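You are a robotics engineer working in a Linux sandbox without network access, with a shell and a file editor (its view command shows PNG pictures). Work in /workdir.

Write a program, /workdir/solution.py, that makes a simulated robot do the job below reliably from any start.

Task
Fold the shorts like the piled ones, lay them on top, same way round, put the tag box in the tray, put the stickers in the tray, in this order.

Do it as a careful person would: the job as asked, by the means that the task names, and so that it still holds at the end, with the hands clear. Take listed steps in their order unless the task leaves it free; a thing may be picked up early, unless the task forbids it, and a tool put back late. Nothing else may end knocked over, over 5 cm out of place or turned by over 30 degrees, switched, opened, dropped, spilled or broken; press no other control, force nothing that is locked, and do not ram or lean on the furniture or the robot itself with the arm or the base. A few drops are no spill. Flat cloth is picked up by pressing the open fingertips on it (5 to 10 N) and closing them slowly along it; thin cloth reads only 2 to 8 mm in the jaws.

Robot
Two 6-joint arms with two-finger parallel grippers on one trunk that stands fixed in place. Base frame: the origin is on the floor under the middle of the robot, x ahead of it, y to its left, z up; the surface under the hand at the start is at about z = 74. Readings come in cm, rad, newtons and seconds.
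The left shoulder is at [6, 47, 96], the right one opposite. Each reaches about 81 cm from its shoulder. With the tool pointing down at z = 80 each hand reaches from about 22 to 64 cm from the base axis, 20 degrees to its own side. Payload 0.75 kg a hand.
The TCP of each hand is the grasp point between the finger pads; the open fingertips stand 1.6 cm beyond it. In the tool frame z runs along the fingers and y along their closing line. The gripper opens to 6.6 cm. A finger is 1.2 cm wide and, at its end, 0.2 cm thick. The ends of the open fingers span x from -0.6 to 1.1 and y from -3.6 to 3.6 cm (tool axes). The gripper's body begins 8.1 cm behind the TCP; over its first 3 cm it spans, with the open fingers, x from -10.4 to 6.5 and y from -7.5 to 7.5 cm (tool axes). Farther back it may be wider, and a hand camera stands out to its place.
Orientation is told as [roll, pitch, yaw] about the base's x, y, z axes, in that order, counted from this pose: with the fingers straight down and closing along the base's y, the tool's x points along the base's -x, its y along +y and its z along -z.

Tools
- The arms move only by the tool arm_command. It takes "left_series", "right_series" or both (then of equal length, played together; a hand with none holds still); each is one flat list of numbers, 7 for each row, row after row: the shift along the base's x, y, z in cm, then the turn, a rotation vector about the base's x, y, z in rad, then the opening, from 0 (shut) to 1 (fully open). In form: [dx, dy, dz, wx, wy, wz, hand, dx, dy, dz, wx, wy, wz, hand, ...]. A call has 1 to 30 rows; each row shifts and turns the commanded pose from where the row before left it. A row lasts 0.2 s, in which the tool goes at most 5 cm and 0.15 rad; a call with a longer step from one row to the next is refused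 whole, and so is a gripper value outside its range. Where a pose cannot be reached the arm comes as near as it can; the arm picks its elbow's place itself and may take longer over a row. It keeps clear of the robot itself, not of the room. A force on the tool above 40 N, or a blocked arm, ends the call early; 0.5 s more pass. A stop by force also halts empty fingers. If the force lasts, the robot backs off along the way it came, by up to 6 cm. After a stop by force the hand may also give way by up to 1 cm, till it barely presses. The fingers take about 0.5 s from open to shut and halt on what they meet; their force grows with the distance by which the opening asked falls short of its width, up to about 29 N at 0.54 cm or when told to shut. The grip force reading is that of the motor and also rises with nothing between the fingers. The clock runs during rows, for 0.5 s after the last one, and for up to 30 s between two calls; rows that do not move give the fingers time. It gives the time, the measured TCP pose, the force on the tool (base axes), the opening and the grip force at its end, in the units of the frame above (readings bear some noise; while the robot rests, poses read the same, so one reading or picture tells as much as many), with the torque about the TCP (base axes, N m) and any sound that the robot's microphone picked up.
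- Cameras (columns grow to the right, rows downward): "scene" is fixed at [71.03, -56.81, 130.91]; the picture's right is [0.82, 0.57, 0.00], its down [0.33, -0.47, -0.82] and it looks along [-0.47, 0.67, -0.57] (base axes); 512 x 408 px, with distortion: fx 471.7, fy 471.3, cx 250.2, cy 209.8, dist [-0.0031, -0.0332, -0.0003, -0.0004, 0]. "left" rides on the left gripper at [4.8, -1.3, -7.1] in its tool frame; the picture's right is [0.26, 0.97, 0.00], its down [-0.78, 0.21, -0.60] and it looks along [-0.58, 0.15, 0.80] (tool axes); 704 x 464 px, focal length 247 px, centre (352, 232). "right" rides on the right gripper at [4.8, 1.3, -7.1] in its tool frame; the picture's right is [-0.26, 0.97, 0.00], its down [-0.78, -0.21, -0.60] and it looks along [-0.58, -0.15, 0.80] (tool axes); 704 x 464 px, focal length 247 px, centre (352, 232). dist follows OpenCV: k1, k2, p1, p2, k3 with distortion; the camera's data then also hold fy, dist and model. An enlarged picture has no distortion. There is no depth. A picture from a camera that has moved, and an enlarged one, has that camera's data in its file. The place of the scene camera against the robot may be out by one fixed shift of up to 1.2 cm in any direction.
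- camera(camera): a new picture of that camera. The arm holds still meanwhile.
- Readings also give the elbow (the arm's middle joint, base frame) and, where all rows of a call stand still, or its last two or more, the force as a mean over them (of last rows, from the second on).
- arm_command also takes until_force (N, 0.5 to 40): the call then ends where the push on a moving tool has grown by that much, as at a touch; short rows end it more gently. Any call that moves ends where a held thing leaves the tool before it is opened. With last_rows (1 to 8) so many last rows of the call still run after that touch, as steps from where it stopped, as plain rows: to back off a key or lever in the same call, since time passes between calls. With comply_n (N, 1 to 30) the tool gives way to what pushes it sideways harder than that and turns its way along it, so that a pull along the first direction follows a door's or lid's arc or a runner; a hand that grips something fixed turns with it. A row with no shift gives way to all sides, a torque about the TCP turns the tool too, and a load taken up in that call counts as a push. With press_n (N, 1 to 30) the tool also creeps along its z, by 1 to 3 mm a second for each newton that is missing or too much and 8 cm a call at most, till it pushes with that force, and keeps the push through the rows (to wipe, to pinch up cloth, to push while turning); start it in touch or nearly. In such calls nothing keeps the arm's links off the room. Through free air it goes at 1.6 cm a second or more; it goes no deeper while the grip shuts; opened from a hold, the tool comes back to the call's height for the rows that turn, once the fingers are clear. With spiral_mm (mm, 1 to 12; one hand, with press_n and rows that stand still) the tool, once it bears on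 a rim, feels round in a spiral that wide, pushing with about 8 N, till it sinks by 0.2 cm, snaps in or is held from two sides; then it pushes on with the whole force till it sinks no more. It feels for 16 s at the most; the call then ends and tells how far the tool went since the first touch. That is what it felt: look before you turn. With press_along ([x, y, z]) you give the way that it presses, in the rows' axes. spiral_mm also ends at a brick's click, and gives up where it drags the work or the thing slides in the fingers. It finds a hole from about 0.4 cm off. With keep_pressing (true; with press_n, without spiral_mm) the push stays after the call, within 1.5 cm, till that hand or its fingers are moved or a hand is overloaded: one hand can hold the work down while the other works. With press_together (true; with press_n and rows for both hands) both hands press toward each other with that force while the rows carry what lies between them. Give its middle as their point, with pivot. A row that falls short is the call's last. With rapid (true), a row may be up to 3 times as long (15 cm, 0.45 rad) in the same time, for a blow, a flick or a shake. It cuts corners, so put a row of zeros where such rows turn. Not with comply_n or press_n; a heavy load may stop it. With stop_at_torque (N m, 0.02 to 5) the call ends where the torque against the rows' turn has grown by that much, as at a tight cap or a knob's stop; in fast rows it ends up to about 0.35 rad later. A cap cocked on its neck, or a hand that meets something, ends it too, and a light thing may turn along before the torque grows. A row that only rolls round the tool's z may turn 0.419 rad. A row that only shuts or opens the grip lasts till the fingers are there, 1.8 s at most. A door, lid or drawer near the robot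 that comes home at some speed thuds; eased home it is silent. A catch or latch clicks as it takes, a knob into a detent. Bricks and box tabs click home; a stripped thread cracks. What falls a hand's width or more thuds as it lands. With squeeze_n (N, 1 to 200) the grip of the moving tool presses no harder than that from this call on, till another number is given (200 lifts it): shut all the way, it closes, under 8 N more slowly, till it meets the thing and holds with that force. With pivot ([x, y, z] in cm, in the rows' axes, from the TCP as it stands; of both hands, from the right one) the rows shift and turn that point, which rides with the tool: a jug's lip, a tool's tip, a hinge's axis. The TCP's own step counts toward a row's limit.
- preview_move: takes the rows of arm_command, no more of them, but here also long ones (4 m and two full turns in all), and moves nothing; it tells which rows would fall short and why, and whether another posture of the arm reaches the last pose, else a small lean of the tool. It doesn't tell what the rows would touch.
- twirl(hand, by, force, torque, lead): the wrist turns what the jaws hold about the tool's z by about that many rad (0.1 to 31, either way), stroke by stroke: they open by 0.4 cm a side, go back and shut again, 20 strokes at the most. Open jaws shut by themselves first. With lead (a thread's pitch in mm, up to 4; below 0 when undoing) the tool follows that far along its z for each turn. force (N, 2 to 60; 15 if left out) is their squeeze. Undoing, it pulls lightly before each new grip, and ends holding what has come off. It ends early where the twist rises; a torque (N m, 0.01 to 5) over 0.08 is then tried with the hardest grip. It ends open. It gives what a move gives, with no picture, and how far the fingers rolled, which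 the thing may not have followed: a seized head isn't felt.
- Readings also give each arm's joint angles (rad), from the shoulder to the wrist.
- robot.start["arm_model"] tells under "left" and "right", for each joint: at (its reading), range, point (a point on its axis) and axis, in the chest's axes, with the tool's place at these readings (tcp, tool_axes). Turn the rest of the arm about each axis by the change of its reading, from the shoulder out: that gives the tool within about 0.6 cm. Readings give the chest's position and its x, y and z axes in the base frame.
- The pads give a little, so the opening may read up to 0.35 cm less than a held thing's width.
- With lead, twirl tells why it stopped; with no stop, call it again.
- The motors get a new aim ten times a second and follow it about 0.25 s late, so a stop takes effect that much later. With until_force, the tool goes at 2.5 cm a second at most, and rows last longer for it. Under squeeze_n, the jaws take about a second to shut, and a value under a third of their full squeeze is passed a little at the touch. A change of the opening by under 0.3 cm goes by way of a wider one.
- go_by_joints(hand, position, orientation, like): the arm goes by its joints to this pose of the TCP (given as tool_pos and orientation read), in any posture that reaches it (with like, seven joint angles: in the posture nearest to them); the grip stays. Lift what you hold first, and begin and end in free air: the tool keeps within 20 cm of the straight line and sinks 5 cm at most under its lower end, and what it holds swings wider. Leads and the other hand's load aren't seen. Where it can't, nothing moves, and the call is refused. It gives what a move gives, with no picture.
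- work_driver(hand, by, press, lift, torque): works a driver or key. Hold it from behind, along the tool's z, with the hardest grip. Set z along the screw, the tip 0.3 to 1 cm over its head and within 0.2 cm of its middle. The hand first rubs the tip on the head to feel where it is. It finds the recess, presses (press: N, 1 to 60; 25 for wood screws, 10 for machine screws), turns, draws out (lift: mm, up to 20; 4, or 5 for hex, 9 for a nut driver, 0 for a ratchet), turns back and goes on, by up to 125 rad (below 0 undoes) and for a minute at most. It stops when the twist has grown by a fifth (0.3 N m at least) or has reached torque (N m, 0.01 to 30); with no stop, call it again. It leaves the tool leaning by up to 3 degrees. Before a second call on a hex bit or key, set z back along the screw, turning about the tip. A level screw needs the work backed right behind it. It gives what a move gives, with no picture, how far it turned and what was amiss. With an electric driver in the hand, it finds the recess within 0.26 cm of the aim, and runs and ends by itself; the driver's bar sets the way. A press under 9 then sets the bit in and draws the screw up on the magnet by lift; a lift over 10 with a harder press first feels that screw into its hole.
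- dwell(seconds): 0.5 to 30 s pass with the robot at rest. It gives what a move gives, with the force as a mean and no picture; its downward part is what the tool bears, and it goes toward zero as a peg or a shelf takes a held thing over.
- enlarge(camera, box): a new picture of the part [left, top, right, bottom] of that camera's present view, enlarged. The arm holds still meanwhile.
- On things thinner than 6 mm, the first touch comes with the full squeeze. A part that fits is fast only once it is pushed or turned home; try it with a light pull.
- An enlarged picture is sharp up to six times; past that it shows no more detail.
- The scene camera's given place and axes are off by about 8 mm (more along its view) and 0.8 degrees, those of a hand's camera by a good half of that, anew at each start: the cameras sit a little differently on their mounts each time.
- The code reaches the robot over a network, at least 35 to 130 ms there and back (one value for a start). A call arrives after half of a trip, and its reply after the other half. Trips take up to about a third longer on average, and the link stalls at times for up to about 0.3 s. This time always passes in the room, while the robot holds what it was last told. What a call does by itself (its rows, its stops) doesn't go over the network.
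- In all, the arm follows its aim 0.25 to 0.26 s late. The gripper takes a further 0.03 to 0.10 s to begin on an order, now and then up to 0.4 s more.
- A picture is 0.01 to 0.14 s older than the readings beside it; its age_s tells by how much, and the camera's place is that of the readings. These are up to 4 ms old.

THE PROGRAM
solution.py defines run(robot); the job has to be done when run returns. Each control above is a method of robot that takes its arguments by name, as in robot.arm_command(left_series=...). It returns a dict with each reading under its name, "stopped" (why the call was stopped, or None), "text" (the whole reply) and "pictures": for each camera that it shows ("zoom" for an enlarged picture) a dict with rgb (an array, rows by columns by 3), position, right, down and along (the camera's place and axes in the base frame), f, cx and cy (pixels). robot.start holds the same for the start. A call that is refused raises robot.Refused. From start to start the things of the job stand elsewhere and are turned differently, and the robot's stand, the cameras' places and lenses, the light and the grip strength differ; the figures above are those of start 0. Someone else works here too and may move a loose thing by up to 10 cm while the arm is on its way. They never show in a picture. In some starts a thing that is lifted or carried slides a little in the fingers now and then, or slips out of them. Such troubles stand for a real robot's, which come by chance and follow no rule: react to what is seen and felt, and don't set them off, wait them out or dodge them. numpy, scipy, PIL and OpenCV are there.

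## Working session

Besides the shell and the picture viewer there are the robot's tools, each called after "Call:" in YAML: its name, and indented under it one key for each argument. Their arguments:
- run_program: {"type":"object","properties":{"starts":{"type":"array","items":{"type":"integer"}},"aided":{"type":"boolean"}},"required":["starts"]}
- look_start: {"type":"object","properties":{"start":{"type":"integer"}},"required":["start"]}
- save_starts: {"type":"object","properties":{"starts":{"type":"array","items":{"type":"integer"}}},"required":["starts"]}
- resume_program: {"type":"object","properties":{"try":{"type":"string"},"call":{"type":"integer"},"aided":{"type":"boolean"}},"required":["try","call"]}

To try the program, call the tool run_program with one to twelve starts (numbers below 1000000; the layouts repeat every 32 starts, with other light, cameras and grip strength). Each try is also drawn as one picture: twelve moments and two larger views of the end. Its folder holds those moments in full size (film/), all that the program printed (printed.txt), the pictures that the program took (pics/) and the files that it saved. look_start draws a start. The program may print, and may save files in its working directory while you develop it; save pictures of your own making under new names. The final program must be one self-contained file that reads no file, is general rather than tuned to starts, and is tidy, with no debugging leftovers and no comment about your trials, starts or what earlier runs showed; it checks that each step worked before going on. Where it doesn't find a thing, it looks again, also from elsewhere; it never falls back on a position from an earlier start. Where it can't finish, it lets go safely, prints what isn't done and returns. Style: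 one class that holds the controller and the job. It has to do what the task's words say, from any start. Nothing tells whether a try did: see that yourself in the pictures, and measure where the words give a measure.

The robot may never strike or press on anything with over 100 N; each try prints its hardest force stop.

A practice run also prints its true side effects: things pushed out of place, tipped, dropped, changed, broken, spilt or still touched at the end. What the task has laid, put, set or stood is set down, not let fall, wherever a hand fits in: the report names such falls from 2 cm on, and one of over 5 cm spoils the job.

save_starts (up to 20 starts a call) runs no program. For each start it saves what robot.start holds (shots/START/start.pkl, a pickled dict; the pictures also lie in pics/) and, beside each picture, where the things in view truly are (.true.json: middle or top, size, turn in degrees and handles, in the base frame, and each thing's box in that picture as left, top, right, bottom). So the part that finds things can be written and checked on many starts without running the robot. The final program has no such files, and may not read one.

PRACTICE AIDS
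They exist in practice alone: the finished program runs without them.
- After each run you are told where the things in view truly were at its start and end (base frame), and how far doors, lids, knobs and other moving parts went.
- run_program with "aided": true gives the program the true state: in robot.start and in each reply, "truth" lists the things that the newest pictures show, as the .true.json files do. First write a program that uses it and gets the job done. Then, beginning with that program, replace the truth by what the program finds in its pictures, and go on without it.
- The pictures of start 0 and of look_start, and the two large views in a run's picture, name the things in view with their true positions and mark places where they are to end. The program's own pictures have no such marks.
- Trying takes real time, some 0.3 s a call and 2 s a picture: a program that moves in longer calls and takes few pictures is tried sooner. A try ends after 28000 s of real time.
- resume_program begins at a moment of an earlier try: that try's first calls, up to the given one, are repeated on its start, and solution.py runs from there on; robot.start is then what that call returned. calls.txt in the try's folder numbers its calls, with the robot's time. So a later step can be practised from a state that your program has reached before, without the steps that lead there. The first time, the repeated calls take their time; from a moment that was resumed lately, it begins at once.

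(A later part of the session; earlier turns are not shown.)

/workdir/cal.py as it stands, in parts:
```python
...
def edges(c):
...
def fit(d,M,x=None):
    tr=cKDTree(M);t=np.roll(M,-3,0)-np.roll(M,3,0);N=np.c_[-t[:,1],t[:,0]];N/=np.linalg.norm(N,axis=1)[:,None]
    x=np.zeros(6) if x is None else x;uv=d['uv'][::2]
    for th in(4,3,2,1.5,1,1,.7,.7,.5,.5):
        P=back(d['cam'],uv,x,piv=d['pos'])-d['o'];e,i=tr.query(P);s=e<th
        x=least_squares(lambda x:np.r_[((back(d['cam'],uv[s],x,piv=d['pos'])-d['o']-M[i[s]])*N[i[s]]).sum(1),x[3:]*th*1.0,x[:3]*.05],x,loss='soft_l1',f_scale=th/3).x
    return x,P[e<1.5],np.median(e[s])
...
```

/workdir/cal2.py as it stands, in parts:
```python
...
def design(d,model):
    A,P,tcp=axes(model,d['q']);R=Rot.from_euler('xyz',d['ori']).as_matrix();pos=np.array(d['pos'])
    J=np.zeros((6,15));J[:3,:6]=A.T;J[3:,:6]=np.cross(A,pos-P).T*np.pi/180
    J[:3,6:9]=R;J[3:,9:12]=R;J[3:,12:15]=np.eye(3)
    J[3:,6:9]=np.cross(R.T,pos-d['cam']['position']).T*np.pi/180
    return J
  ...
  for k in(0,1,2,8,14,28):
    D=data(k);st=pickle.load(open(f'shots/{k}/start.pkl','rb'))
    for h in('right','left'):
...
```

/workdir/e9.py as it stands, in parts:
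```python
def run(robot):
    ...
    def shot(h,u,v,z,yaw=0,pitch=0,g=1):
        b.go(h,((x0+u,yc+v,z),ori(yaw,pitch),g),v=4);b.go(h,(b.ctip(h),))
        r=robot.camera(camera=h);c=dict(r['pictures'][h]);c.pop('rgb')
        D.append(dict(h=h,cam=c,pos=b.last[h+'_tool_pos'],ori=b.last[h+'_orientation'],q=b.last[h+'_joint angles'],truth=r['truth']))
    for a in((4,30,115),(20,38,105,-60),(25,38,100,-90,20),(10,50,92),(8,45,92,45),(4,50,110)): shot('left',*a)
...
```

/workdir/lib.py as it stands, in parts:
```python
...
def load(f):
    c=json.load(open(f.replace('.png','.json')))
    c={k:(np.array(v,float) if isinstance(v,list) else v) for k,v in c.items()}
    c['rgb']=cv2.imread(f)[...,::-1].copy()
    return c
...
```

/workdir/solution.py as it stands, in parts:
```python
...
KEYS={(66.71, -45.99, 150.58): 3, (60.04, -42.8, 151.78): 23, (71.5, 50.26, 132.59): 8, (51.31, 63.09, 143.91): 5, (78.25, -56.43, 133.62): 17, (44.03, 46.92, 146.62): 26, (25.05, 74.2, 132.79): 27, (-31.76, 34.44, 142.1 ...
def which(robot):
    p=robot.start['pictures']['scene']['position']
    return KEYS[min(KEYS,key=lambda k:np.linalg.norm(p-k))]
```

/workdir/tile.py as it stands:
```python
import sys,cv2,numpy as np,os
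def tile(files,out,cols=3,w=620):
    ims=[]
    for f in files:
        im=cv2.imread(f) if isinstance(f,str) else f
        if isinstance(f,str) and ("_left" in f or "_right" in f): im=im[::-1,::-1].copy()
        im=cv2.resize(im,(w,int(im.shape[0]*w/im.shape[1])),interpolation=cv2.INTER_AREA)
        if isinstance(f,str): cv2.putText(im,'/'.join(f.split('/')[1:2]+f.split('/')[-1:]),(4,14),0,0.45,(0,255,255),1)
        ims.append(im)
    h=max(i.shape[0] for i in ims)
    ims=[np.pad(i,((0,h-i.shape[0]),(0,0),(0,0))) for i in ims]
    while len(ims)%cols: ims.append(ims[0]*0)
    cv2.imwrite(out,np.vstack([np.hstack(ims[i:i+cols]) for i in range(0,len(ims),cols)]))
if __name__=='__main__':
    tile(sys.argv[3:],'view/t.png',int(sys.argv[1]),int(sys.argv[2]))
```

```bash
cd /workdir && cat > cal3.py <<'E'
from cal2 import *
from tile import tile
k=22;st=pickle.load(open(f'shots/{k}/start.pkl','rb'));h='right'
d=dict(cam=st['pictures'][h],pos=st[h+'_tool_pos'],ori=st[h+'_orientation'],q=st[h+'_joint angles'],o=np.array([20,-33]));d['uv']=edges(d['cam'])
x,_,e=fit(d,M);print(x,e,d['pos'])
ims=[]
for f in('runs/014_start22/pics/037_right.png','runs/014_start22/pics/061_right.png'):
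    c=load(f);R=Rot.from_rotvec(np.radians(x[:3]))
    for a in('right','down','along'):c[a]=R.apply(c[a])
    c['position']+=x[3:]+R.apply([-4.8,1.3,7.1])-[-4.8,1.3,7.1]
    ims.append(top(c,76.5,(10,85),(-110,10),7))
tile(ims,'view/t.png',2,840)
E
python3 cal3.py; cat runs/014_start22/calls.txt | sed -n 20,60p | tr '\n' ';'; cat runs/014_start22/log.txt | cut -c1-170
```

```text
[ 0.57  0.63 -7.59  0.38 -0.31 -0.6 ] 0.07945545436540785 [36.94, -19.32, 98.2]
20 48.0 s arm_command;21 51.8 s arm_command;22 54.3 s arm_command;23 55.9 s arm_command;24 60.7 s arm_command;25 62.2 s arm_command;26 65.6 s arm_command;27 65.7 s camera;28 69.0 s arm_command;29 71.4 s arm_command;30 72.6 s arm_command;31 74.8 s arm_command;32 77.0 s arm_command;33 83.3 s arm_command;34 84.5 s arm_command;35 86.7 s arm_command;36 86.7 s camera;37 88.9 s arm_command;38 89.0 s camera;39 91.5 s arm_command;40 91.9 s camera;41 95.1 s arm_command;42 95.1 s camera;43 107.6 s arm_command;44 110.0 s arm_command;45 113.3 s arm_command;46 113.5 s camera;47 113.6 s camera;48 113.7 s camera;48.0  l tip [41.58 21.96 98.45] cmd [42. 22. 98.] F [-6.8, 1.3, -1.7] w 6.59 g 0.1 
51.8  r tip [ 45.81 -38.95  75.39] cmd [ 46. -39.  75.] F [2.1, 0.8, 2.0] w 6.59 g 0.1 
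54.3 press r tip [ 45.89 -38.94  74.46] cmd [ 46. -39.  75.] F [-2.6, 0.2, 7.8] w 6.59 g 0.0 
55.9 press r tip [ 45.88 -38.93  74.45] cmd [ 46.   -39.    74.46] F [-0.8, -1.1, 7.5] w 6.59 g 0.2 
60.7 slide r tip [ 52.3  -10.35  74.44] cmd [52.   -9.5  74.45] F [-10.2, -10.0, 7.3] w 6.59 g 0.1 
62.2 drop r tip [ 51.28 -10.11  79.85] cmd [51.96 -9.53 82.44] F [2.9, 2.1, -4.6] w 6.59 g 0.0 
65.6 look r tip [ 30.18 -19.74 110.9 ] cmd [ 30. -20. 112.] F [1.8, 1.5, -3.1] w 6.59 g 0.1 
   T [51.6, -18.1, 74.6] 77.2 [[29.3, -35.5, 76.0], [28.6, -36.1, 74.2], [75.4, -23.4, 74.3], [74.3, -23.1, 76.4]] 0.5 [75.3, -4.3, 75.4]
69.0  r tip [ 47.29 -28.31  86.67] cmd [ 47.92 -27.94  87.  ] F [-7.0, -2.4, -0.1] w 6.59 g 0.1 
71.4  l tip [47.57 -8.84 86.49] cmd [47.83 -9.44 87.  ] F [-9.4, 8.7, 0.7] w 6.59 g 0.0 
72.6  l tip [47.69 -9.5  75.58] cmd [47.83 -9.44 75.  ] F [1.6, -1.5, 4.8] w 6.59 g 0.0 
72.6  r tip [ 47.67 -28.11  75.01] cmd [ 47.92 -27.94  75.  ] F [-0.2, -0.1, 2.8] w 6.59 g 0.0 
74.8  l tip [ 48.35 -10.33  75.5 ] cmd [47.83 -9.44 75.  ] F [-8.3, 8.9, 10.8] w 6.59 g 0.1 
74.8  r tip [ 47.95 -27.93  74.68] cmd [ 47.92 -27.94  75.  ] F [-3.4, -1.5, 10.2] w 6.56 g 0.0 
77.0  l tip [ 48.49 -10.6   75.48] cmd [47.83 -9.44 75.47] F [-8.0, 9.3, 11.0] w 6.59 g 0.2 
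77.0  r tip [ 47.97 -27.91  74.68] cmd [ 47.92 -27.94  74.67] F [-4.0, -3.2, 11.6] w 6.56 g 0.0 
83.3  l tip [ 48.27 -10.94  75.33] cmd [47.83 -9.44 75.45] F [1.8, -1.6, 8.5] w 0.86 g 22.8  left hand out of reach, approached as far as the arm can: row 3 (row 3: joint
83.3  r tip [ 47.95 -27.78  74.54] cmd [ 47.92 -27.94  74.67] F [-3.1, -2.3, 10.9] w 0.38 g 21.7  left hand out of reach, approached as far as the arm can: row 3 (row 3: 
84.5  l tip [ 48.31 -11.12  75.36] cmd [ 48.27 -10.94  75.33] F [5.9, -4.8, 7.5] w 0.78 g 22.3 
84.5  r tip [ 47.95 -27.78  74.54] cmd [ 47.95 -27.78  74.54] F [-3.6, -1.1, 11.2] w 0.38 g 21.9 
86.7  l tip [47.54 -9.65 83.35] cmd [48.83 -9.44 87.  ] F [8.3, -11.5, -6.5] w 0.68 g 22.8 
86.7  r tip [ 47.83 -27.43  85.05] cmd [ 48.92 -27.94  87.  ] F [0.4, 2.8, -5.3] w 0.27 g 22.0 
   T [51.2, -17.5, 76.8] 86.6 [[34.8, -35.4, 74.8], [32.4, -34.0, 74.2], [71.3, -23.0, 74.4], [69.8, -23.4, 76.6]] 0.4 [71.1, -4.7, 76.2]
88.9  l tip [51.   -9.55 97.6 ] cmd [ 51.83  -9.42 100.  ] F [-12.8, 10.3, -3.1] w 0.7 g 21.1 
88.9  r tip [ 51.29 -27.34  98.8 ] cmd [ 51.92 -27.92 100.  ] F [-6.3, -0.5, -3.7] w 0.27 g 21.8 
   T [52.3, -15.4, 85.6] 100.3 [[49.3, -34.8, 82.4], [38.1, -18.7, 74.2], [62.1, -21.6, 74.3], [61.6, -23.6, 75.4]] 0.2 [64.2, -5.0, 75.3]
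91.5  l tip [41.71 -9.47 84.8 ] cmd [42.83 -9.47 88.  ] F [7.9, -11.5, -4.9] w 0.68 g 21.8 
91.5  r tip [ 42.32 -27.45  86.67] cmd [ 42.92 -27.97  88.  ] F [7.7, 6.3, -2.1] w 0.27 g 21.9 
   T [46.9, -15.8, 77.3] 88.1 [[45.1, -35.3, 74.1], [37.8, -18.2, 74.2], [62.5, -21.6, 74.4], [61.3, -24.5, 76.2]] 0.26 [62.9, -5.2, 76.3]
95.1  l tip [27.93 -9.68 76.55] cmd [27.83 -9.55 77.  ] F [1.7, -5.2, 3.7] w 0.7 g 22.1 
95.1  r tip [ 27.54 -27.84  76.56] cmd [ 27.92 -28.05  77.  ] F [3.4, 4.2, -0.8] w 0.27 g 21.8 
   T [38.5, -15.1, 75.3] 78.0 [[40.3, -34.4, 74.1], [33.8, -18.0, 74.1], [55.8, -19.1, 74.4], [53.4, -22.1, 76.4]] 0.32 [53.7, -3.4, 76.8]
107.6  l tip [27.44 -6.11 84.47] cmd [27.83 -6.55 87.  ] F [3.4, -6.7, -5.5] w 4.62 g 0.0 
107.6  r tip [ 27.14 -28.15  85.89] cmd [ 27.92 -28.05  87.  ] F [0.5, 0.8, -6.0] w 4.59 g 0.1 
110.0  l tip [41.64 22.25 96.49] cmd [42. 22. 98.] F [-3.2, 1.6, -2.8] w 4.62 g 0.1 
113.3 look r tip [ 29.76 -20.17 107.15] cmd [ 30. -20. 108.] F [-3.8, -4.9, -4.0] w 6.59 g 0.0 
   T [38.5, -15.2, 75.3] 78.0 [[40.3, -34.4, 74.1], [33.8, -18.0, 74.1], [55.9, -19.0, 74.4], [53.6, -22.2, 76.3]] 0.33 [53.7, -3.4, 76.7]
   T [38.5, -15.2, 75.3] 78.0 [[40.3, -34.4, 74.1], [33.8, -18.0, 74.1], [55.9, -19.0, 74.4], [53.6, -22.2, 76.3]] 0.33 [53.7, -3.4, 76.7]
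```

View /workdir/view/t.png

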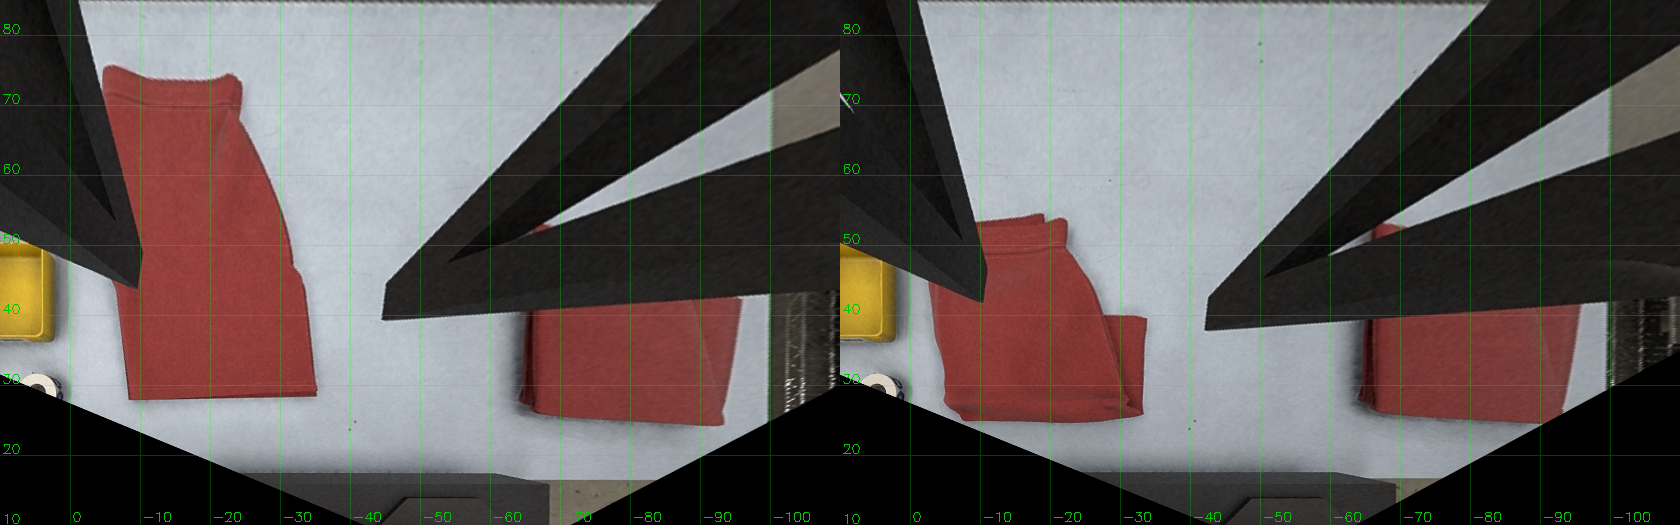

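```bash
cd /workdir && python3 tile.py 3 560 $(ls runs/007_start22/pics/*.png runs/007_start8/pics/*.png | grep -v 000_ | grep right) $(ls runs/007_start22/pics/*.png | grep -v 000_ | grep left); grep -h "T " runs/007_start22/log.txt runs/007_start8/log.txt; cat shots/*/pics/000_right.true.json | grep -o '"name": "[a-z ]*"' | sort | uniq -c
```

```text
   T [43.8, -33.0, 74.3] 75.8 [[20.0, -1.3, 74.6], [20.0, -64.7, 74.6], [68.0, -52.8, 74.7], [67.9, -13.5, 75.1]] 1.0 [68.0, -33.0, 74.2]
   T [48.0, -40.3, 74.6] 76.9 [[46.9, -10.1, 74.7], [21.5, -63.6, 74.3], [69.4, -51.9, 74.4], [68.7, -49.7, 76.6]] 0.69 [69.2, -32.2, 74.7]
   T [47.3, -41.7, 75.2] 88.4 [[33.7, -36.4, 88.4], [21.5, -63.6, 74.3], [69.4, -51.9, 74.4], [68.6, -49.7, 76.6]] 0.57 [69.2, -32.2, 74.6]
   T [45.2, -46.4, 74.6] 77.3 [[22.3, -63.5, 75.9], [21.5, -63.8, 74.2], [69.4, -51.9, 74.4], [68.3, -51.6, 76.4]] 0.5 [69.2, -32.8, 75.5]
   T [45.2, -46.4, 74.6] 77.3 [[22.3, -63.5, 75.9], [21.5, -63.8, 74.2], [69.4, -51.9, 74.4], [68.3, -51.6, 76.4]] 0.5 [69.2, -32.8, 75.5]
   T [43.8, -33.0, 74.3] 75.8 [[20.0, -1.3, 74.6], [20.0, -64.7, 74.6], [68.0, -52.8, 74.7], [67.9, -13.5, 75.1]] 1.0 [68.0, -33.0, 74.2]
   T [48.4, -40.5, 74.6] 77.0 [[48.7, -10.2, 74.6], [21.6, -63.5, 74.4], [69.4, -52.3, 74.4], [68.8, -50.3, 76.6]] 0.7 [69.6, -32.7, 74.8]
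   T [46.6, -43.2, 76.5] 99.8 [[36.7, -37.2, 99.3], [21.6, -63.5, 74.4], [69.4, -52.2, 74.5], [68.4, -50.1, 77.0]] 0.53 [69.6, -32.6, 74.7]
   T [45.1, -46.8, 74.6] 77.4 [[23.0, -61.4, 76.5], [21.5, -63.6, 74.2], [69.5, -52.1, 74.4], [67.5, -52.4, 77.4]] 0.49 [69.0, -33.8, 76.3]
   T [45.1, -46.8, 74.6] 77.4 [[23.0, -61.4, 76.5], [21.5, -63.6, 74.2], [69.5, -52.1, 74.4], [67.5, -52.4, 77.4]] 0.49 [69.0, -33.8, 76.3]
     32 "name": "order tray"
     32 "name": "red shorts"
     32 "name": "stickers"
     32 "name": "tag box"
     32 "name": "tray"
```

View /workdir/view/t.png

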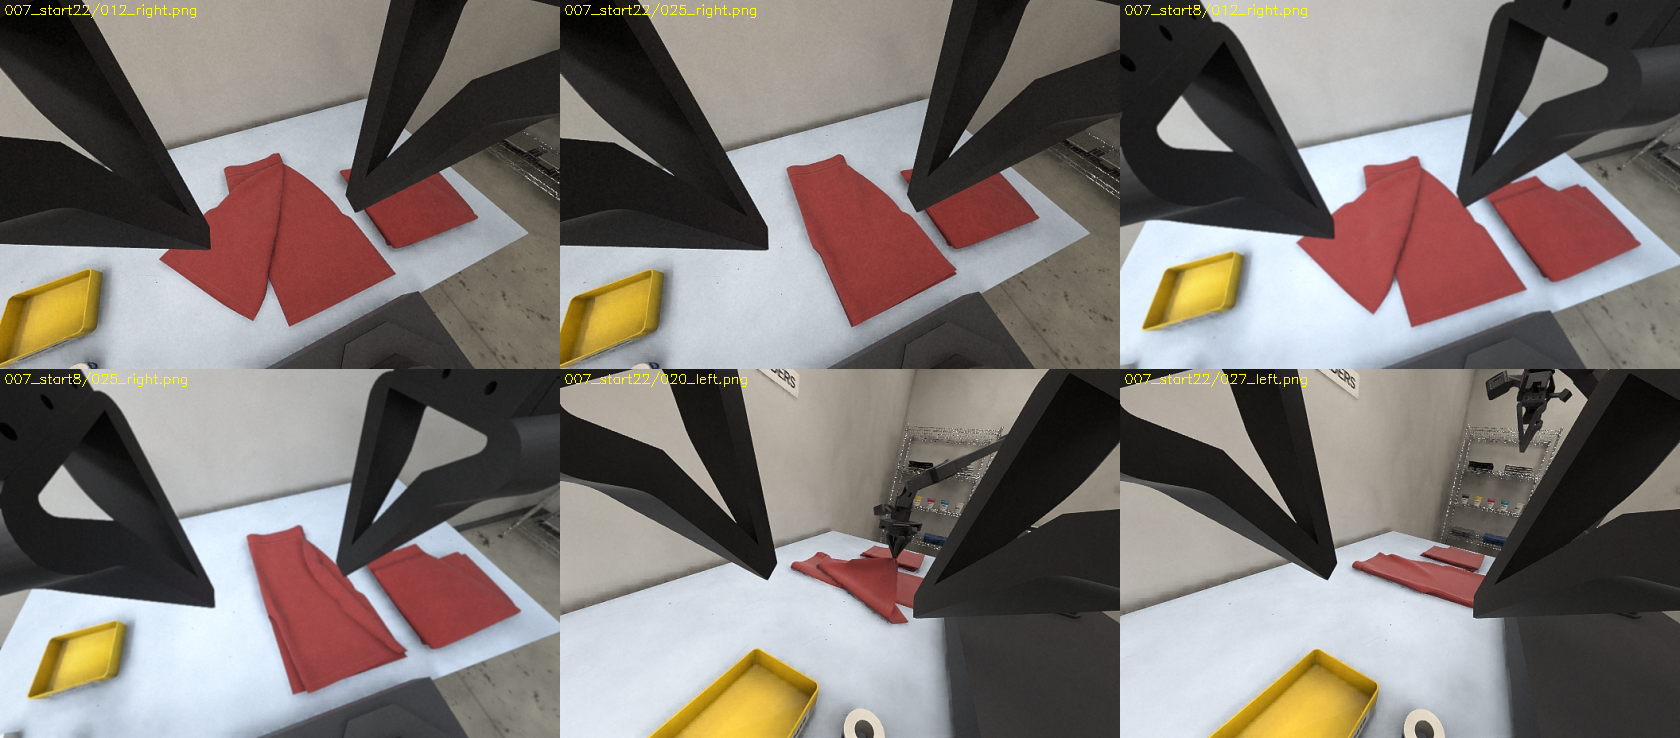

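```bash
mkdir -p /workdir/src && cd /workdir/src && cat > a_core.py <<'E'
"""Fold the shorts like the piled ones, stack them, then put the tag box and stickers in the tray.

Lengths are in cm and angles in degrees unless noted. Hand poses are those of the fingertips.
"""
import cv2
import numpy as np
from scipy import ndimage, optimize
from scipy.spatial import cKDTree
from scipy.spatial.transform import Rotation

HANDS = ("left", "right")
UP = np.array([0.0, 0.0, 1.0])
TIP = 1.6                       # fingertips beyond the TCP
FULL_WIDTH = 6.6                # jaws wide open
HIDDEN, BARE, CLOTH = 0, 1, 2   # pixel labels
CELL = 0.25                     # side of a cell of the top view
MAP_X = np.arange(0, 110, CELL)
MAP_Y = np.arange(-125, 75, CELL)
# Spread of an arm's unknown errors: six joint zeros, its base's place, its camera's turn and place.
ERROR_SPREAD = np.r_[np.radians([0.8, 0.6, 0.6, 3, 1.5, 3]), [0.5] * 3, np.radians([0.4] * 3), [0.5] * 3]


def attitude(yaw=0.0, lean=0.0):
    """Fingers down, closing across the direction `yaw` and leaning toward it."""
    return Rotation.from_euler("ZY", [yaw, -lean], degrees=True)


def pointing(turn):
    return turn.apply(-UP)


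def heading(yaw):
    return np.array([np.cos(np.radians(yaw)), np.sin(np.radians(yaw))])


def bearing(vector):
    return float(np.degrees(np.arctan2(vector[1], vector[0])))


def wrap(angle, period=360):
    return (angle + period / 2) % period - period / 2


def place(pose, points):
    """Table coordinates of points given in the plane frame pose = (x, y, yaw)."""
    return np.asarray(points, float) @ np.array([heading(pose[2]), heading(pose[2] + 90)]) + pose[:2]


def relative(pose, points):
    """The inverse of place."""
    return (np.asarray(points, float) - pose[:2]) @ np.array([heading(pose[2]), heading(pose[2] + 90)]).T


def farthest(points, direction):
    return points[np.argmax(points @ direction)]


def normals(outline, span=3):
    """Outward normals of a counter-clockwise outline."""
    along = np.roll(outline, -span, 0) - np.roll(outline, span, 0)
    return along[:, ::-1] * [1, -1] / (np.linalg.norm(along, axis=1, keepdims=True) + 1e-9)


class FoldingJob:
    """The controller of both arms, the vision and the steps of the job."""

    def __init__(self, robot):
        self.robot = robot
        self.reply = robot.start
        self.table = 74.0
        self.errors = {hand: np.zeros(len(ERROR_SPREAD)) for hand in HANDS}
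        self.shoulder, self.aim, self.goal, self.opening = {}, {}, {}, {}
        for hand in HANDS:
            model = robot.start["arm_model"][hand]
            joints = np.array([model["point"][i] for i in (1, 3, 5)] + [model["tcp"]])
            self.shoulder[hand] = joints[0] + robot.start["chest position"]
            self.upper_arm, self.forearm, self.wrist_length = np.linalg.norm(np.diff(joints, axis=0), axis=1)
            self.opening[hand] = min(1.0, robot.start[hand + "_gripper_width"] / FULL_WIDTH)
            self.take_up(hand)

    # ------------------------------------------------------------------ kinematics

    def posture(self, hand, tcp, turn):
        """The places of the elbow and the wrist for a pose of the TCP."""
        wrist = tcp - self.wrist_length * pointing(turn)
        span = wrist - self.shoulder[hand]
        length = np.linalg.norm(span)
        cosine = (self.upper_arm ** 2 + length ** 2 - self.forearm ** 2) / (2 * self.upper_arm * length)
        rise = np.arcsin(span[2] / length) + np.arccos(min(cosine, 1.0))
        upper = np.r_[heading(bearing(span)) * np.cos(rise), np.sin(rise)]
        return self.shoulder[hand] + self.upper_arm * upper, wrist

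    def reaches(self, hand, tip, turn):
        """Whether the pose leaves the shoulder, elbow and wrist joints some room."""
        elbow, wrist = self.posture(hand, tip - TIP * pointing(turn), turn)
        return (np.linalg.norm(wrist - self.shoulder[hand]) < self.upper_arm + self.forearm - 0.8
                and elbow[2] - self.shoulder[hand][2] > self.upper_arm * np.sin(0.21)
                and (wrist - elbow) @ pointing(turn) > self.forearm * np.cos(2.14))

    def outward(self, hand, point):
        return bearing(np.asarray(point[:2]) - self.shoulder[hand][:2])

    def distance(self, hand, point):
        return np.linalg.norm(np.asarray(point[:2]) - self.shoulder[hand][:2])

    def leaned(self, hand, tip, turn):
        """The attitude, leaned away from the shoulder as far as reaching the place needs."""
        axis = np.r_[heading(self.outward(hand, tip) - 90), 0]
        for lean in range(75):
            trial = Rotation.from_rotvec(np.radians(lean) * axis) * turn
            if self.reaches(hand, tip, trial):
                return trial
        raise RuntimeError(f"the {hand} hand cannot reach {np.round(tip)}")

    def level_attitude(self, hand, tip, yaw, least=0):
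        """The least leaning attitude that can press on a place with both fingertips level."""
        sign = 1 if abs(wrap(yaw - self.outward(hand, tip))) < 90 else -1
        for lean in range(least, 48):
            if self.reaches(hand, tip - 0.8 * UP, attitude(yaw, sign * lean)):
                return attitude(yaw, sign * lean)
        raise RuntimeError(f"the {hand} hand cannot press at {np.round(tip)}")

    def sensitivity(self, hand, tcp, turn, point, camera=False):
        """How each of the arm's errors turns (rows 0-2) and shifts (rows 3-5) a point of the hand."""
        elbow, wrist = self.posture(hand, tcp, turn)
        shoulder, fingers = self.shoulder[hand], pointing(turn)
        across = np.r_[heading(bearing(wrist - shoulder) + 90), 0]
        forearm = (wrist - elbow) / np.linalg.norm(wrist - elbow)
        bend = np.cross(forearm, fingers)
        axes = np.array([UP, across, across, forearm, bend / np.linalg.norm(bend), fingers])
        matrix = np.zeros((6, len(ERROR_SPREAD)))
        matrix[:3, :6] = axes.T
        matrix[3:, :6] = np.cross(axes, point - np.array([shoulder, shoulder, elbow, wrist, wrist, wrist])).T
        matrix[3:, 6:9] = np.eye(3)
        if camera:
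            matrix[:3, 9:12] = matrix[3:, 12:] = turn.as_matrix()
        return matrix

    def corrected(self, hand, tcp, turn, sign=1):
        """The true pose for a pose as the arm reads it; with sign -1 the other way round."""
        error = sign * self.sensitivity(hand, tcp, turn, tcp) @ self.errors[hand]
        return tcp + error[3:], Rotation.from_rotvec(error[:3]) * turn

    def reading(self, hand):
        return (np.array(self.reply[hand + "_tool_pos"], float),
                Rotation.from_euler("xyz", self.reply[hand + "_orientation"]))

    def pose(self, hand):
        tcp, turn = self.corrected(hand, *self.reading(hand))
        return tcp + TIP * pointing(turn), turn

    def width(self, hand):
        return self.reply[hand + "_gripper_width"]

    # ------------------------------------------------------------------ motion

    def take_up(self, hand):
        """Go on from where the hand has got to."""
        self.aim[hand] = self.reading(hand)
        self.goal[hand] = self.pose(hand)

    def rows(self, hand, waypoints, step=4.0, opening=None):
        """Rows (tip, attitude, opening) from the present goal through waypoints (tip, attitude)."""
        opening = self.opening[hand] if opening is None else opening

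        def between(start, end, max_turn):
            swing = (end[1] * start[1].inv()).as_rotvec()
            count = int(max(np.linalg.norm(end[0] - start[0]) / step, np.linalg.norm(swing) / max_turn)) + 1
            return [(start[0] + (end[0] - start[0]) * part, Rotation.from_rotvec(swing * part) * start[1])
                    for part in np.arange(1, count + 1) / count]

        wanted, poses = [self.goal[hand]], [self.goal[hand]]
        for tip, turn in waypoints:
            wanted += between(wanted[-1], (np.array(tip, float), turn), 0.12)
        for tip, turn in wanted[1:]:
            poses += between(poses[-1], (tip, self.leaned(hand, tip, turn)), 0.135)
        return [(tip, turn, opening) for tip, turn in poses[1:]]

    def play(self, tracks, **options):
        """Send the rows of one or both hands; False if they did not all run."""
        count = max(len(track) for track in tracks.values())
        for first in range(0, count, 30):
            series = {}
            for hand, track in tracks.items():
                numbers = []
                for row in range(first, min(count, first + 30)):
                    tip, turn, self.opening[hand] = track[min(row, len(track) - 1)]
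                    aim = self.corrected(hand, tip - TIP * pointing(turn), turn, -1)
                    numbers += [*(aim[0] - self.aim[hand][0]), *(aim[1] * self.aim[hand][1].inv()).as_rotvec(),
                                self.opening[hand]]
                    self.aim[hand], self.goal[hand] = aim, (tip, turn)
                series[hand + "_series"] = [float(number) for number in numbers]
            self.reply = self.robot.arm_command(**series, **options)
            if self.reply["stopped"] or "out of reach" in self.reply["text"]:
                for hand in tracks:
                    self.take_up(hand)
                return False
            if "press_n" in options:
                for hand in tracks:
                    self.aim[hand][0][2] = self.reading(hand)[0][2]
                    self.goal[hand] = np.r_[self.goal[hand][0][:2], self.pose(hand)[0][2]], self.goal[hand][1]
        return True

    def move(self, hand, *waypoints, step=4.0, opening=None, **options):
        return self.play({hand: self.rows(hand, waypoints, step, opening)}, **options)

    def hold(self, hands, count, opening=None, **options):
        """Rows that stand still, to press or to work the fingers."""
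        return self.play({hand: [(*self.goal[hand], self.opening[hand] if opening is None else opening)] * count
                          for hand in hands}, **options)

    def settle(self, *hands):
        """Steer out what the soft joints have fallen short by."""
        for _ in range(3):
            off = []
            for hand in hands:
                (tip, turn), (goal_tip, goal_turn) = self.pose(hand), self.goal[hand]
                shift = np.clip(tip - goal_tip, -2, 2)
                swing = np.clip((turn * goal_turn.inv()).as_rotvec(), -0.07, 0.07)
                if np.linalg.norm(shift) > 0.35 or np.linalg.norm(swing) > 0.03:
                    self.aim[hand] = self.aim[hand][0] + 0.8 * shift, Rotation.from_rotvec(0.6 * swing) * self.aim[hand][1]
                    off.append(hand)
            if not off:
                return
            self.hold(off, 1)

    def travel(self, hand, tip, turn, opening=None):
        """Go through free air, passing well above everything on the table."""
        start, start_turn = self.goal[hand]
        clear = self.table + 13
        waypoints = [(np.r_[start[:2], clear], start_turn)] if start[2] < clear else []
        if tip[2] < clear:
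            waypoints.append((np.r_[tip[:2], clear], turn))
        if not self.move(hand, *waypoints, (tip, turn), opening=opening):
            self.move(hand, (np.r_[tip[:2], max(tip[2], clear)], turn), (tip, turn), opening=opening)

    def press(self, hands, force):
        """Press the fingertips down until they sink no more."""
        for count in (10, 5, 5, 5, 5, 5):
            before = [self.pose(hand)[0][2] for hand in hands]
            self.hold(hands, count, press_n=force, press_along=[0, 0, -1])
            if all(z - self.pose(hand)[0][2] < 0.1 for hand, z in zip(hands, before)):
                return

    def touch_down(self, spots, opening, force):
        """Set the open fingertips of each hand on its spot (tip, attitude) and press."""
        for hand, (tip, turn) in spots.items():
            self.travel(hand, tip + 2 * UP, turn, opening)
        self.settle(*spots)
        self.press(list(spots), force)

    def pinch(self, spots, opening, force):
        """Gather the cloth under each hand between its fingers."""
        self.touch_down(spots, opening, force)
        closing = [opening * part for part in (0.75, 0.5, 0.25, 0, 0)]
        self.play({hand: [(*self.goal[hand], value) for value in closing] for hand in spots},
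                  press_n=force, press_along=[0, 0, -1])
        self.hold(spots, 2, opening=0)

    def let_go(self, hands, opening=0.6):
        self.hold(hands, 2, opening=opening)
        tracks = {}
        for hand in hands:
            tip, turn = self.goal[hand]
            back = tip - 3 * pointing(turn)
            tracks[hand] = self.rows(hand, [(back, turn), (back + 7 * UP, turn)], step=2)
        self.play(tracks)

E
cat > b_vision.py <<'E'
    # ------------------------------------------------------------------ vision

    def snap(self, hand, picture=None):
        """A picture of a hand's camera, with its pixels labelled and its pose's sensitivity."""
        view = dict(picture or self.robot.camera(camera=hand)["pictures"][hand], hand=hand)
        view["sensitivity"] = self.sensitivity(hand, *self.reading(hand), np.array(view["position"]), camera=True)
        view["smooth"] = cv2.GaussianBlur(view["rgb"].astype(np.float32), (0, 0), 0.8)
        red, green, blue = view["smooth"].transpose(2, 0, 1)
        cloth = (red - green > 0.15 * (red + green + 40)) & (green - blue < 0.5 * (red - green))
        bright = green > 0.5 * np.percentile(green, 97)
        view["labels"] = np.where(cloth, CLOTH, np.where(bright, BARE, HIDDEN)).astype(np.uint8)
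        return view

    def look(self, hand, xy, height, yaw=0, lean=0):
        """A view from above the table, with the fingers shut so that they hide little."""
        self.travel(hand, np.r_[xy, self.table + height], attitude(yaw, lean), opening=0)
        self.hold([hand], 1)
        return self.snap(hand)

    def camera_pose(self, view):
        """The true place of a view's camera and its axes (right, down, along)."""
        error = view["sensitivity"] @ self.errors[view["hand"]]
        axes = Rotation.from_rotvec(error[:3]).apply([view["right"], view["down"], view["along"]])
        return view["position"] + error[3:], axes

    def project(self, view, points):
        eye, axes = self.camera_pose(view)
        seen = (points - eye) @ axes.T
        return view["f"] * seen[..., :2] / np.maximum(seen[..., 2:], 1e-3) + [view["cx"] - 0.5, view["cy"] - 0.5]

    def unproject(self, view, pixels, height):
        """Where the rays through pixels meet the plane at a height above the table."""
        eye, axes = self.camera_pose(view)
        rays = (np.asarray(pixels) + 0.5 - [view["cx"], view["cy"]]) / view["f"] @ axes[:2] + axes[2]
        return eye + rays * (self.table + height - eye[2]) / np.minimum(rays[..., 2:], -0.05)

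    def cloth_map(self, views, height):
        """Top view: the cells at a height that show cloth in some view and are bare in none."""
        cells = np.stack(np.broadcast_arrays(MAP_X[None], MAP_Y[:, None], self.table + height), -1)
        labels = np.array([cv2.remap(view["labels"], np.clip(self.project(view, cells), -9, 9999).astype(np.float32),
                                     None, cv2.INTER_NEAREST) for view in views])
        mask = (labels == CLOTH).any(0) & ~(labels == BARE).any(0)
        return cv2.morphologyEx(mask.astype(np.uint8), cv2.MORPH_OPEN, np.ones((3, 3), np.uint8))

    @staticmethod
    def outlines(mask):
        """Counter-clockwise outlines of the larger patches of a top view, the largest first."""
        contours = cv2.findContours(mask, cv2.RETR_EXTERNAL, cv2.CHAIN_APPROX_NONE)[0]
        found = []
        for contour in sorted(contours, key=cv2.contourArea, reverse=True):
            if cv2.contourArea(contour) * CELL ** 2 > 150:
                line = ndimage.gaussian_filter1d(contour[::-1, 0] * CELL + [MAP_X[0], MAP_Y[0]], 1, axis=0, mode="wrap")
                found.append(line + CELL / 2 * normals(line))
        return found

    def cloth_near(self, views, height, point):
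        found = self.outlines(self.cloth_map(views, height))
        if not found:
            raise RuntimeError("the shorts are not in sight")
        return min(found, key=lambda line: np.linalg.norm(line.mean(0) - point))

    @staticmethod
    def cloth_edges(view):
        """Pixels where cloth borders on the bare table, each with a pixel just outside it."""
        found = [np.zeros((0, 2, 2))]
        bare = (view["labels"] == BARE).astype(np.uint8)
        for contour in cv2.findContours((view["labels"] == CLOTH).astype(np.uint8), cv2.RETR_EXTERNAL,
                                        cv2.CHAIN_APPROX_NONE)[0]:
            if len(contour) > 150:
                line = ndimage.gaussian_filter1d(contour[::-1, 0].astype(float), 1.2, axis=0, mode="wrap")
                out = normals(line)
                keep = ndimage.map_coordinates(bare, (line + 4 * out).T[::-1], order=0) > 0
                found.append(np.stack([line + 0.5 * out, line + 0.5 * out + out[:, ::-1] * [-1, 1]], 1)[keep])
        return np.concatenate(found)

    def calibrate(self, views):
        """Find the arms' errors that make the edges of the flat cloth agree between all views."""
        size = len(ERROR_SPREAD)
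        edges = [(view, pixels) for view in views for pixels in [self.cloth_edges(view)] if len(pixels) > 50]
        prior = np.tile(ERROR_SPREAD, 2) ** -2.0
        for gate in np.geomspace(8, 0.4, 24):
            clouds = []
            for view, pixels in edges:
                eye = self.camera_pose(view)[0]
                point, ahead = self.unproject(view, pixels, 0.5).transpose(1, 0, 2)
                along = (ahead - point)[:, :2]
                out = along[:, ::-1] * [1, -1] / np.linalg.norm(along, axis=1, keepdims=True)
                ray = point - eye
                pull = np.c_[out, -(out * ray[:, :2]).sum(1) / ray[:, 2]]
                slope = np.zeros((len(point), 2 * size))
                first = HANDS.index(view["hand"]) * size
                slope[:, first:first + size] = np.c_[np.cross(ray, pull), pull] @ view["sensitivity"]
                near = np.linalg.norm(ray, axis=1) < -2.2 * ray[:, 2]
                clouds.append((np.c_[point[:, :2], 2 * gate * out][near], out[near], slope[near]))
            misses, slopes = [], []
            for i, (keys, out, slope) in enumerate(clouds):
                tree = cKDTree(keys)
                for other_keys, _, other_slope in clouds[:i]:
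                    gap, index = tree.query(other_keys[::2], distance_upper_bound=gate + 0.2)
                    hit, index = np.isfinite(gap), index[np.isfinite(gap)]
                    misses.append(((other_keys[::2][hit] - keys[index])[:, :2] * out[index]).sum(1))
                    slopes.append(other_slope[::2][hit] - slope[index])
            misses, slopes = np.concatenate(misses), np.concatenate(slopes)
            weights = 1 / (misses ** 2 + (gate / 3) ** 2) / 300
            errors = np.concatenate([self.errors[hand] for hand in HANDS])
            errors -= np.linalg.solve(slopes.T * weights @ slopes + np.diag(prior),
                                      slopes.T @ (weights * misses) + prior * errors)
            self.errors = dict(zip(HANDS, errors.reshape(2, -1)))
        return np.median(np.abs(misses)), len(misses)

    @staticmethod
    def register(shape, outline, pose):
        """The plane pose near a first guess that lays a shape's outline on a seen outline."""
        pose, tree, out = np.array(pose, float), cKDTree(shape), normals(shape)
        for scale in np.geomspace(6, 0.7, 20):
            points = relative(pose, outline)
            index = tree.query(points)[1]
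            misses = ((points - shape[index]) * out[index]).sum(1)
            slopes = np.c_[out[index], points[:, 0] * out[index, 1] - points[:, 1] * out[index, 0]]
            weights = 1 / np.hypot(misses, scale)
            change = np.linalg.lstsq(slopes * weights[:, None], misses * weights, rcond=None)[0]
            pose = np.r_[place(pose, change[:2]), pose[2] + np.degrees(change[2])]
        return pose, misses

E
cat > ../off.py <<'E'
import pickle,glob,cv2,numpy as np,json,sys
np.set_printoptions(precision=2,suppress=True,linewidth=170)
exec(''.join(open(f).read() for f in sorted(glob.glob('/workdir/src/[a-y]_*.py'))))
class Rb:
    def __init__(s,k): s.start=pickle.load(open(f'/workdir/shots/{k%32}/start.pkl','rb'))
E
cd .. && cat > t1.py <<'E'
from off import *
import time
for k in(0,1,2,8,14,28):
    j=FoldingJob(Rb(k));D=pickle.load(open(f'runs/015_start{k}/cal.pkl','rb'));F=[f for f in sorted(glob.glob(f'runs/015_start{k}/pics/*.png')) if '000_' not in f]
    V=[j.snap(h,j.robot.start['pictures'][h]) for h in HANDS]
    for i in(0,1,2,7,11,12,15,16,17,18,21):
        d=D[i];j.reply={d['h']+'_tool_pos':d['pos'],d['h']+'_orientation':d['ori']};V.append(j.snap(d['h'],dict(d['cam'],rgb=cv2.imread(F[i])[...,::-1])))
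    t=time.time();print(k,j.calibrate(V),time.time()-t)
    for h in HANDS: e=j.errors[h];print('  ',h,np.degrees(e[:6]),e[6:9],np.degrees(e[9:12]),e[12:])
    T=[t for t in D[6]['truth'] if 'shorts' in t['name']][0]
    o=j.outlines(j.cloth_map(V,0.5))[0]
    print('  ',[ (farthest(o,np.array(a))-c[:2]).round(1).tolist() for a,c in zip(((-1,1),(-1,-1),(1,-.6),(1,.6)),T['own_corners'])])
E
python3 -c "
import pickle;print(pickle.load(open('/workdir/shots/0/start.pkl','rb')).keys())"; python3 t1.py
```

```text
dict_keys(['stopped', 'text', 'time_s', 'left_tool_pos', 'left_orientation', 'left_contact_force', 'left_moment', 'left_gripper_width', 'left_grasp_force', 'left_joint angles', 'left_elbow', 'right_tool_pos', 'right_orientation', 'right_contact_force', 'right_moment', 'right_gripper_width', 'right_grasp_force', 'right_joint angles', 'right_elbow', 'chest position', 'chest axes', 'pictures', 'arm_model'])
0 (np.float64(0.06935308133912833), 20129) 0.9712584018707275
   left [ 0.49  0.02 -0.04 -0.84  1.14 -1.04] [ 0.37 -0.14  0.25] [-0.3  -0.08  0.02] [ 0.68  0.17 -0.06]
   right [ 0.84 -0.23 -0.1  -2.75 -1.27 -1.89] [-0.36  0.12 -0.15] [-0.06 -0.36  0.03] [-0.01 -0.11 -0.25]
   [[0.4, -0.2], [0.7, 0.7], [0.3, 0.6], [0.4, -0.5]]
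1 (np.float64(0.07252176818577835), 17835) 0.8793520927429199
   left [-1.15  0.3   0.14  4.46 -0.    0.45] [-0.01 -0.35 -0.04] [-0.14  0.18 -0.01] [ 0.27  0.05 -0.26]
   right [ 0.97 -0.14  0.35 -4.09 -0.09  1.06] [0.   0.34 0.53] [-0.45 -0.27 -0.02] [-0.32  0.15  0.38]
   [[0.3, -0.2], [-0.2, 0.2], [-0.5, -0.2], [0.1, -0.8]]
2 (np.float64(0.06293668878937529), 18386) 0.8822438716888428
   left [-0.98  0.12 -0.28  4.01 -0.21  2.61] [-0.14 -0.31  0.08] [-0.06  0.24 -0.05] [-0.31 -0.2   0.35]
   right [ 0.35 -0.02  0.12 -1.41 -0.18 -0.08] [0.04 0.28 0.17] [-0.42 -0.4  -0.01] [-0.36 -0.02  0.17]
   [[0.3, -0.2], [0.3, 0.5], [-0.3, 0.3], [-0.1, -0.4]]
8 (np.float64(0.07198037953528152), 20290) 0.9980766773223877
   left [ 0.62 -0.17 -0.1  -2.56 -0.44  0.1 ] [ 0.05  0.05 -0.04] [-0.45 -0.34 -0.02] [ 0.19 -0.25 -0.05]
   right [-0.46  0.07  0.2   1.72 -1.16  1.35] [-0.08 -0.05  0.28] [-0.06 -0.09 -0.03] [-0.3  -0.07  0.23]
   [[0.5, -0.2], [0.5, 0.4], [-0.3, 0.6], [-0.2, -0.5]]
14 (np.float64(0.06986145319224688), 15972) 1.0634181499481201
   left [ 0.5   0.11 -0.08 -0.74 -0.87  1.84] [ 0.25 -0.19  0.13] [ 0.25  0.22 -0.02] [-0.76  0.08  0.45]
   right [ 0.45  0.04 -0.46 -2.31 -2.68  1.33] [-0.29  0.16 -0.02] [-0.31  0.22 -0.03] [ 0.56 -0.16 -0.06]
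   [[1.3, -0.5], [1.3, 1.5], [-2.7, 0.5], [-1.9, -0.5]]
28 (np.float64(0.06765991232427146), 18456) 1.034515619277954
   left [ 0.33 -0.03  0.01 -1.7   1.08 -0.62] [ 0.13 -0.12  0.15] [0.17 0.39 0.04] [-0.4   0.43  0.03]
   right [ 0.17  0.16 -0.05 -1.32  1.5  -0.59] [-0.11  0.16  0.15] [-0.14  0.33  0.04] [0.11 0.47 0.12]
   [[-0.2, -1.0], [-0.2, 0.2], [-0.7, 0.3], [-0.7, -0.8]]
```

```bash
cd /workdir/src && cat > c_survey.py <<'E'
    # ------------------------------------------------------------------ survey

    def park(self, hand):
        side = 1 if hand == "left" else -1
        self.travel(hand, np.array([32, 40 * side, self.table + 36]), attitude())

    def survey(self):
        """Calibrate both arms on the flat shorts, then measure the shorts and the pile."""
        views = [self.snap(hand, self.robot.start["pictures"][hand]) for hand in HANDS]
        self.park("left")
        for y in (-25, -55, 0):
            views.append(self.look("right", (30, y), 44))
            found = self.outlines(self.cloth_map(views[-1:], 0.5))
            if found:
                break
        else:
            raise RuntimeError("no shorts were found")
        corner = np.array([found[0][:, 0].min(), (found[0][:, 1].min() + found[0][:, 1].max()) / 2])
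        for hand, stations in (("right", ((4, 16, 42, 0), (12, 12, 22, 0), (30, 0, 22, 0), (24, 0, 36, -80),
                                          (24, -24, 36, 70), (4, -20, 44, 0))),
                               ("left", ((4, 40, 40, -10), (20, 40, 30, -85), (6, 30, 20, -40), (4, 28, 20, 20)))):
            for ahead, aside, height, yaw in stations:
                views.append(self.look(hand, corner + [ahead, aside], height, yaw))
        self.park("left")
        self.calibrate(views)
        self.measure_shorts(self.cloth_near(views[2:9], 0.5, found[0].mean(0)))
        self.measure_pile(views[8])

    def measure_shorts(self, outline):
        """Their frame starts between the hems and runs along the middle seam to the waist."""
        hull = cv2.convexHull(outline.astype(np.float32))
        depth = np.array([cv2.pointPolygonTest(hull, tuple(point), True) for point in outline])
        outline, depth = np.roll(outline, -depth.argmax(), 0), np.roll(depth, -depth.argmax())
        pose = np.r_[outline[0], bearing(outline[0] - outline[depth > 0.3 * depth[0]].mean(0))]
        pose = (pose + self.register((relative(pose, outline) * [1, -1])[::-1], outline, pose)[0]) / 2
        pose[:2] = place(pose, [np.percentile(relative(pose, outline)[:, 0], 8), 0])
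        self.lie, self.shape = pose, relative(pose, outline)
        self.first_lie = pose.copy()
        self.length = np.percentile(self.shape[:, 0], 94)
        self.hem_width = np.ptp(self.shape[:, 1]) / 2
        self.waist_width = np.ptp(self.shape[self.shape[:, 0] > self.length - 2, 1]) / 2
        side = self.shape[:np.argmax((self.shape[:, 1] > 0) & (self.shape[:, 0] > self.length - 3))]
        self.half_shape = np.vstack([side, np.linspace(side[-1], side[0], 100)[1:-1]])

    def measure_pile(self, overview):
        """Its frame starts where the two folds meet and runs toward the waistband."""
        middle = place(self.lie, self.shape.mean(0))
        found = [line for line in self.outlines(self.cloth_map([overview], 2))
                 if np.linalg.norm(line.mean(0) - middle) > 25]
        centre = found[0].mean(0) if found else middle + [0, -1.5 * self.hem_width]
        views = [overview] + [self.look("right", centre + offset, height, yaw) for offset, height, yaw in
                              (((-10, 8), 40, 0), ((2, -3), 36, 80), ((4, 6), 36, -75))]
        heights = np.arange(1, 7, 0.5)
        lines = [self.cloth_near(views, height, centre) for height in heights]
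        self.note("pile", [round(cv2.contourArea(line.astype(np.float32))) for line in lines])

E
cat > z_end.py <<'E'


def run(robot):
    FoldingJob(robot).run()
E
cd .. && cat > dev.py <<'E'

import pickle,time,traceback
np.set_printoptions(precision=1,suppress=True,linewidth=200)
LOG=open('log.txt','w')
class Rec:
    def __init__(s,r): s.r=r;s.start=r.start;s.Refused=r.Refused;s.n=0;s.truth=r.start.get('truth',[])
    def __getattr__(s,k):
        def f(**kw):
            s.n+=1;o=getattr(s.r,k)(**kw)
            if k=='camera': s.truth=o.get('truth',[])
            return o
        return f
class Dev(FoldingJob):
    def __init__(s,robot,state=None,n0=0):
        super().__init__(Rec(robot));s.V=[];s.robot.n=n0
        if state: s.__dict__.update(pickle.loads(bytes.fromhex(state)))
    def note(s,*a): print(f'[{s.robot.n}]',*[round(float(x),2) if isinstance(x,float) else x for x in a],file=LOG,flush=True)
    def mark(s,name):
        s.note('=====',name,s.reply['time_s'])
        pickle.dump({k:v for k,v in s.__dict__.items() if k not in('robot','reply','V')},open(f'state{s.robot.n}.pkl','wb'))
    def play(s,tracks,**kw):
        r=super().play(tracks,**kw);q=s.reply
        extra=[l for l in q['text'].split('\n') if not l.startswith(('left_','right_','chest','time_s','right joints','left joints'))]
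        for h in tracks: s.note('  .',h[0],'tip',s.pose(h)[0],'goal',s.goal[h][0],'F',q[h+'_contact_force'],'w',q[h+'_gripper_width'],kw.get('press_n',''),q['stopped'] or '',*extra)
        if not r: s.note('STOP',q['stopped'],*extra)
        return r
    def snap(s,h,picture=None):
        v=super().snap(h,picture);s.V.append({k:x for k,x in v.items() if k not in('rgb','smooth','labels')});s.V[-1].update(n=s.robot.n,truth=s.robot.truth)
        cv2.imwrite(f'v{s.robot.n:03d}_{h}.png',v['rgb'][...,::-1]);pickle.dump(s.V,open('views.pkl','wb'))
        for t in s.robot.truth:
            if 'shorts' in t['name']:
                m=(t['own_corners'],t['neck'],t['top_z'])
                if m!=getattr(s,'lastT',None): s.note('T',*m)
                s.lastT=m
        return v
    def calibrate(s,views):
        r=super().calibrate(views);s.note('cal',*r,[np.degrees(e[:6]) for e in s.errors.values()]);return r
    def steps(s,*names):
        try:
            for n in names: getattr(s,n)();s.mark(n)
        except Exception: s.note(traceback.format_exc());s.mark('fail')
E
cat > mk2.py <<'E'
# mk2.py experiment.py [try call]
import sys,pickle,glob
K={tuple(pickle.load(open(f,'rb'))['pictures']['scene']['position'].round(2).tolist()):int(f.split('/')[1]) for f in glob.glob('shots/*/start.pkl')}
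s=''.join(open(f).read() for f in sorted(glob.glob('src/[a-y]_*.py')))+open('dev.py').read()
s+=f"KEYS={K}\ndef which(robot):\n    p=robot.start['pictures']['scene']['position']\n    return KEYS[min(KEYS,key=lambda k:np.linalg.norm(p-k))]\n"
s+=f"STATE={(open(f'runs/{sys.argv[2]}/state{sys.argv[3]}.pkl','rb').read().hex(),int(sys.argv[3])) if len(sys.argv)>2 else ()}\n"
s+=open(sys.argv[1]).read()
compile(s,'solution.py','exec');open('solution.py','w').write(s)
E
cat > x1.py <<'E'
def run(robot):
    Dev(robot).steps('survey')
E
python3 mk2.py x1.py
```

```text
(no output)
```

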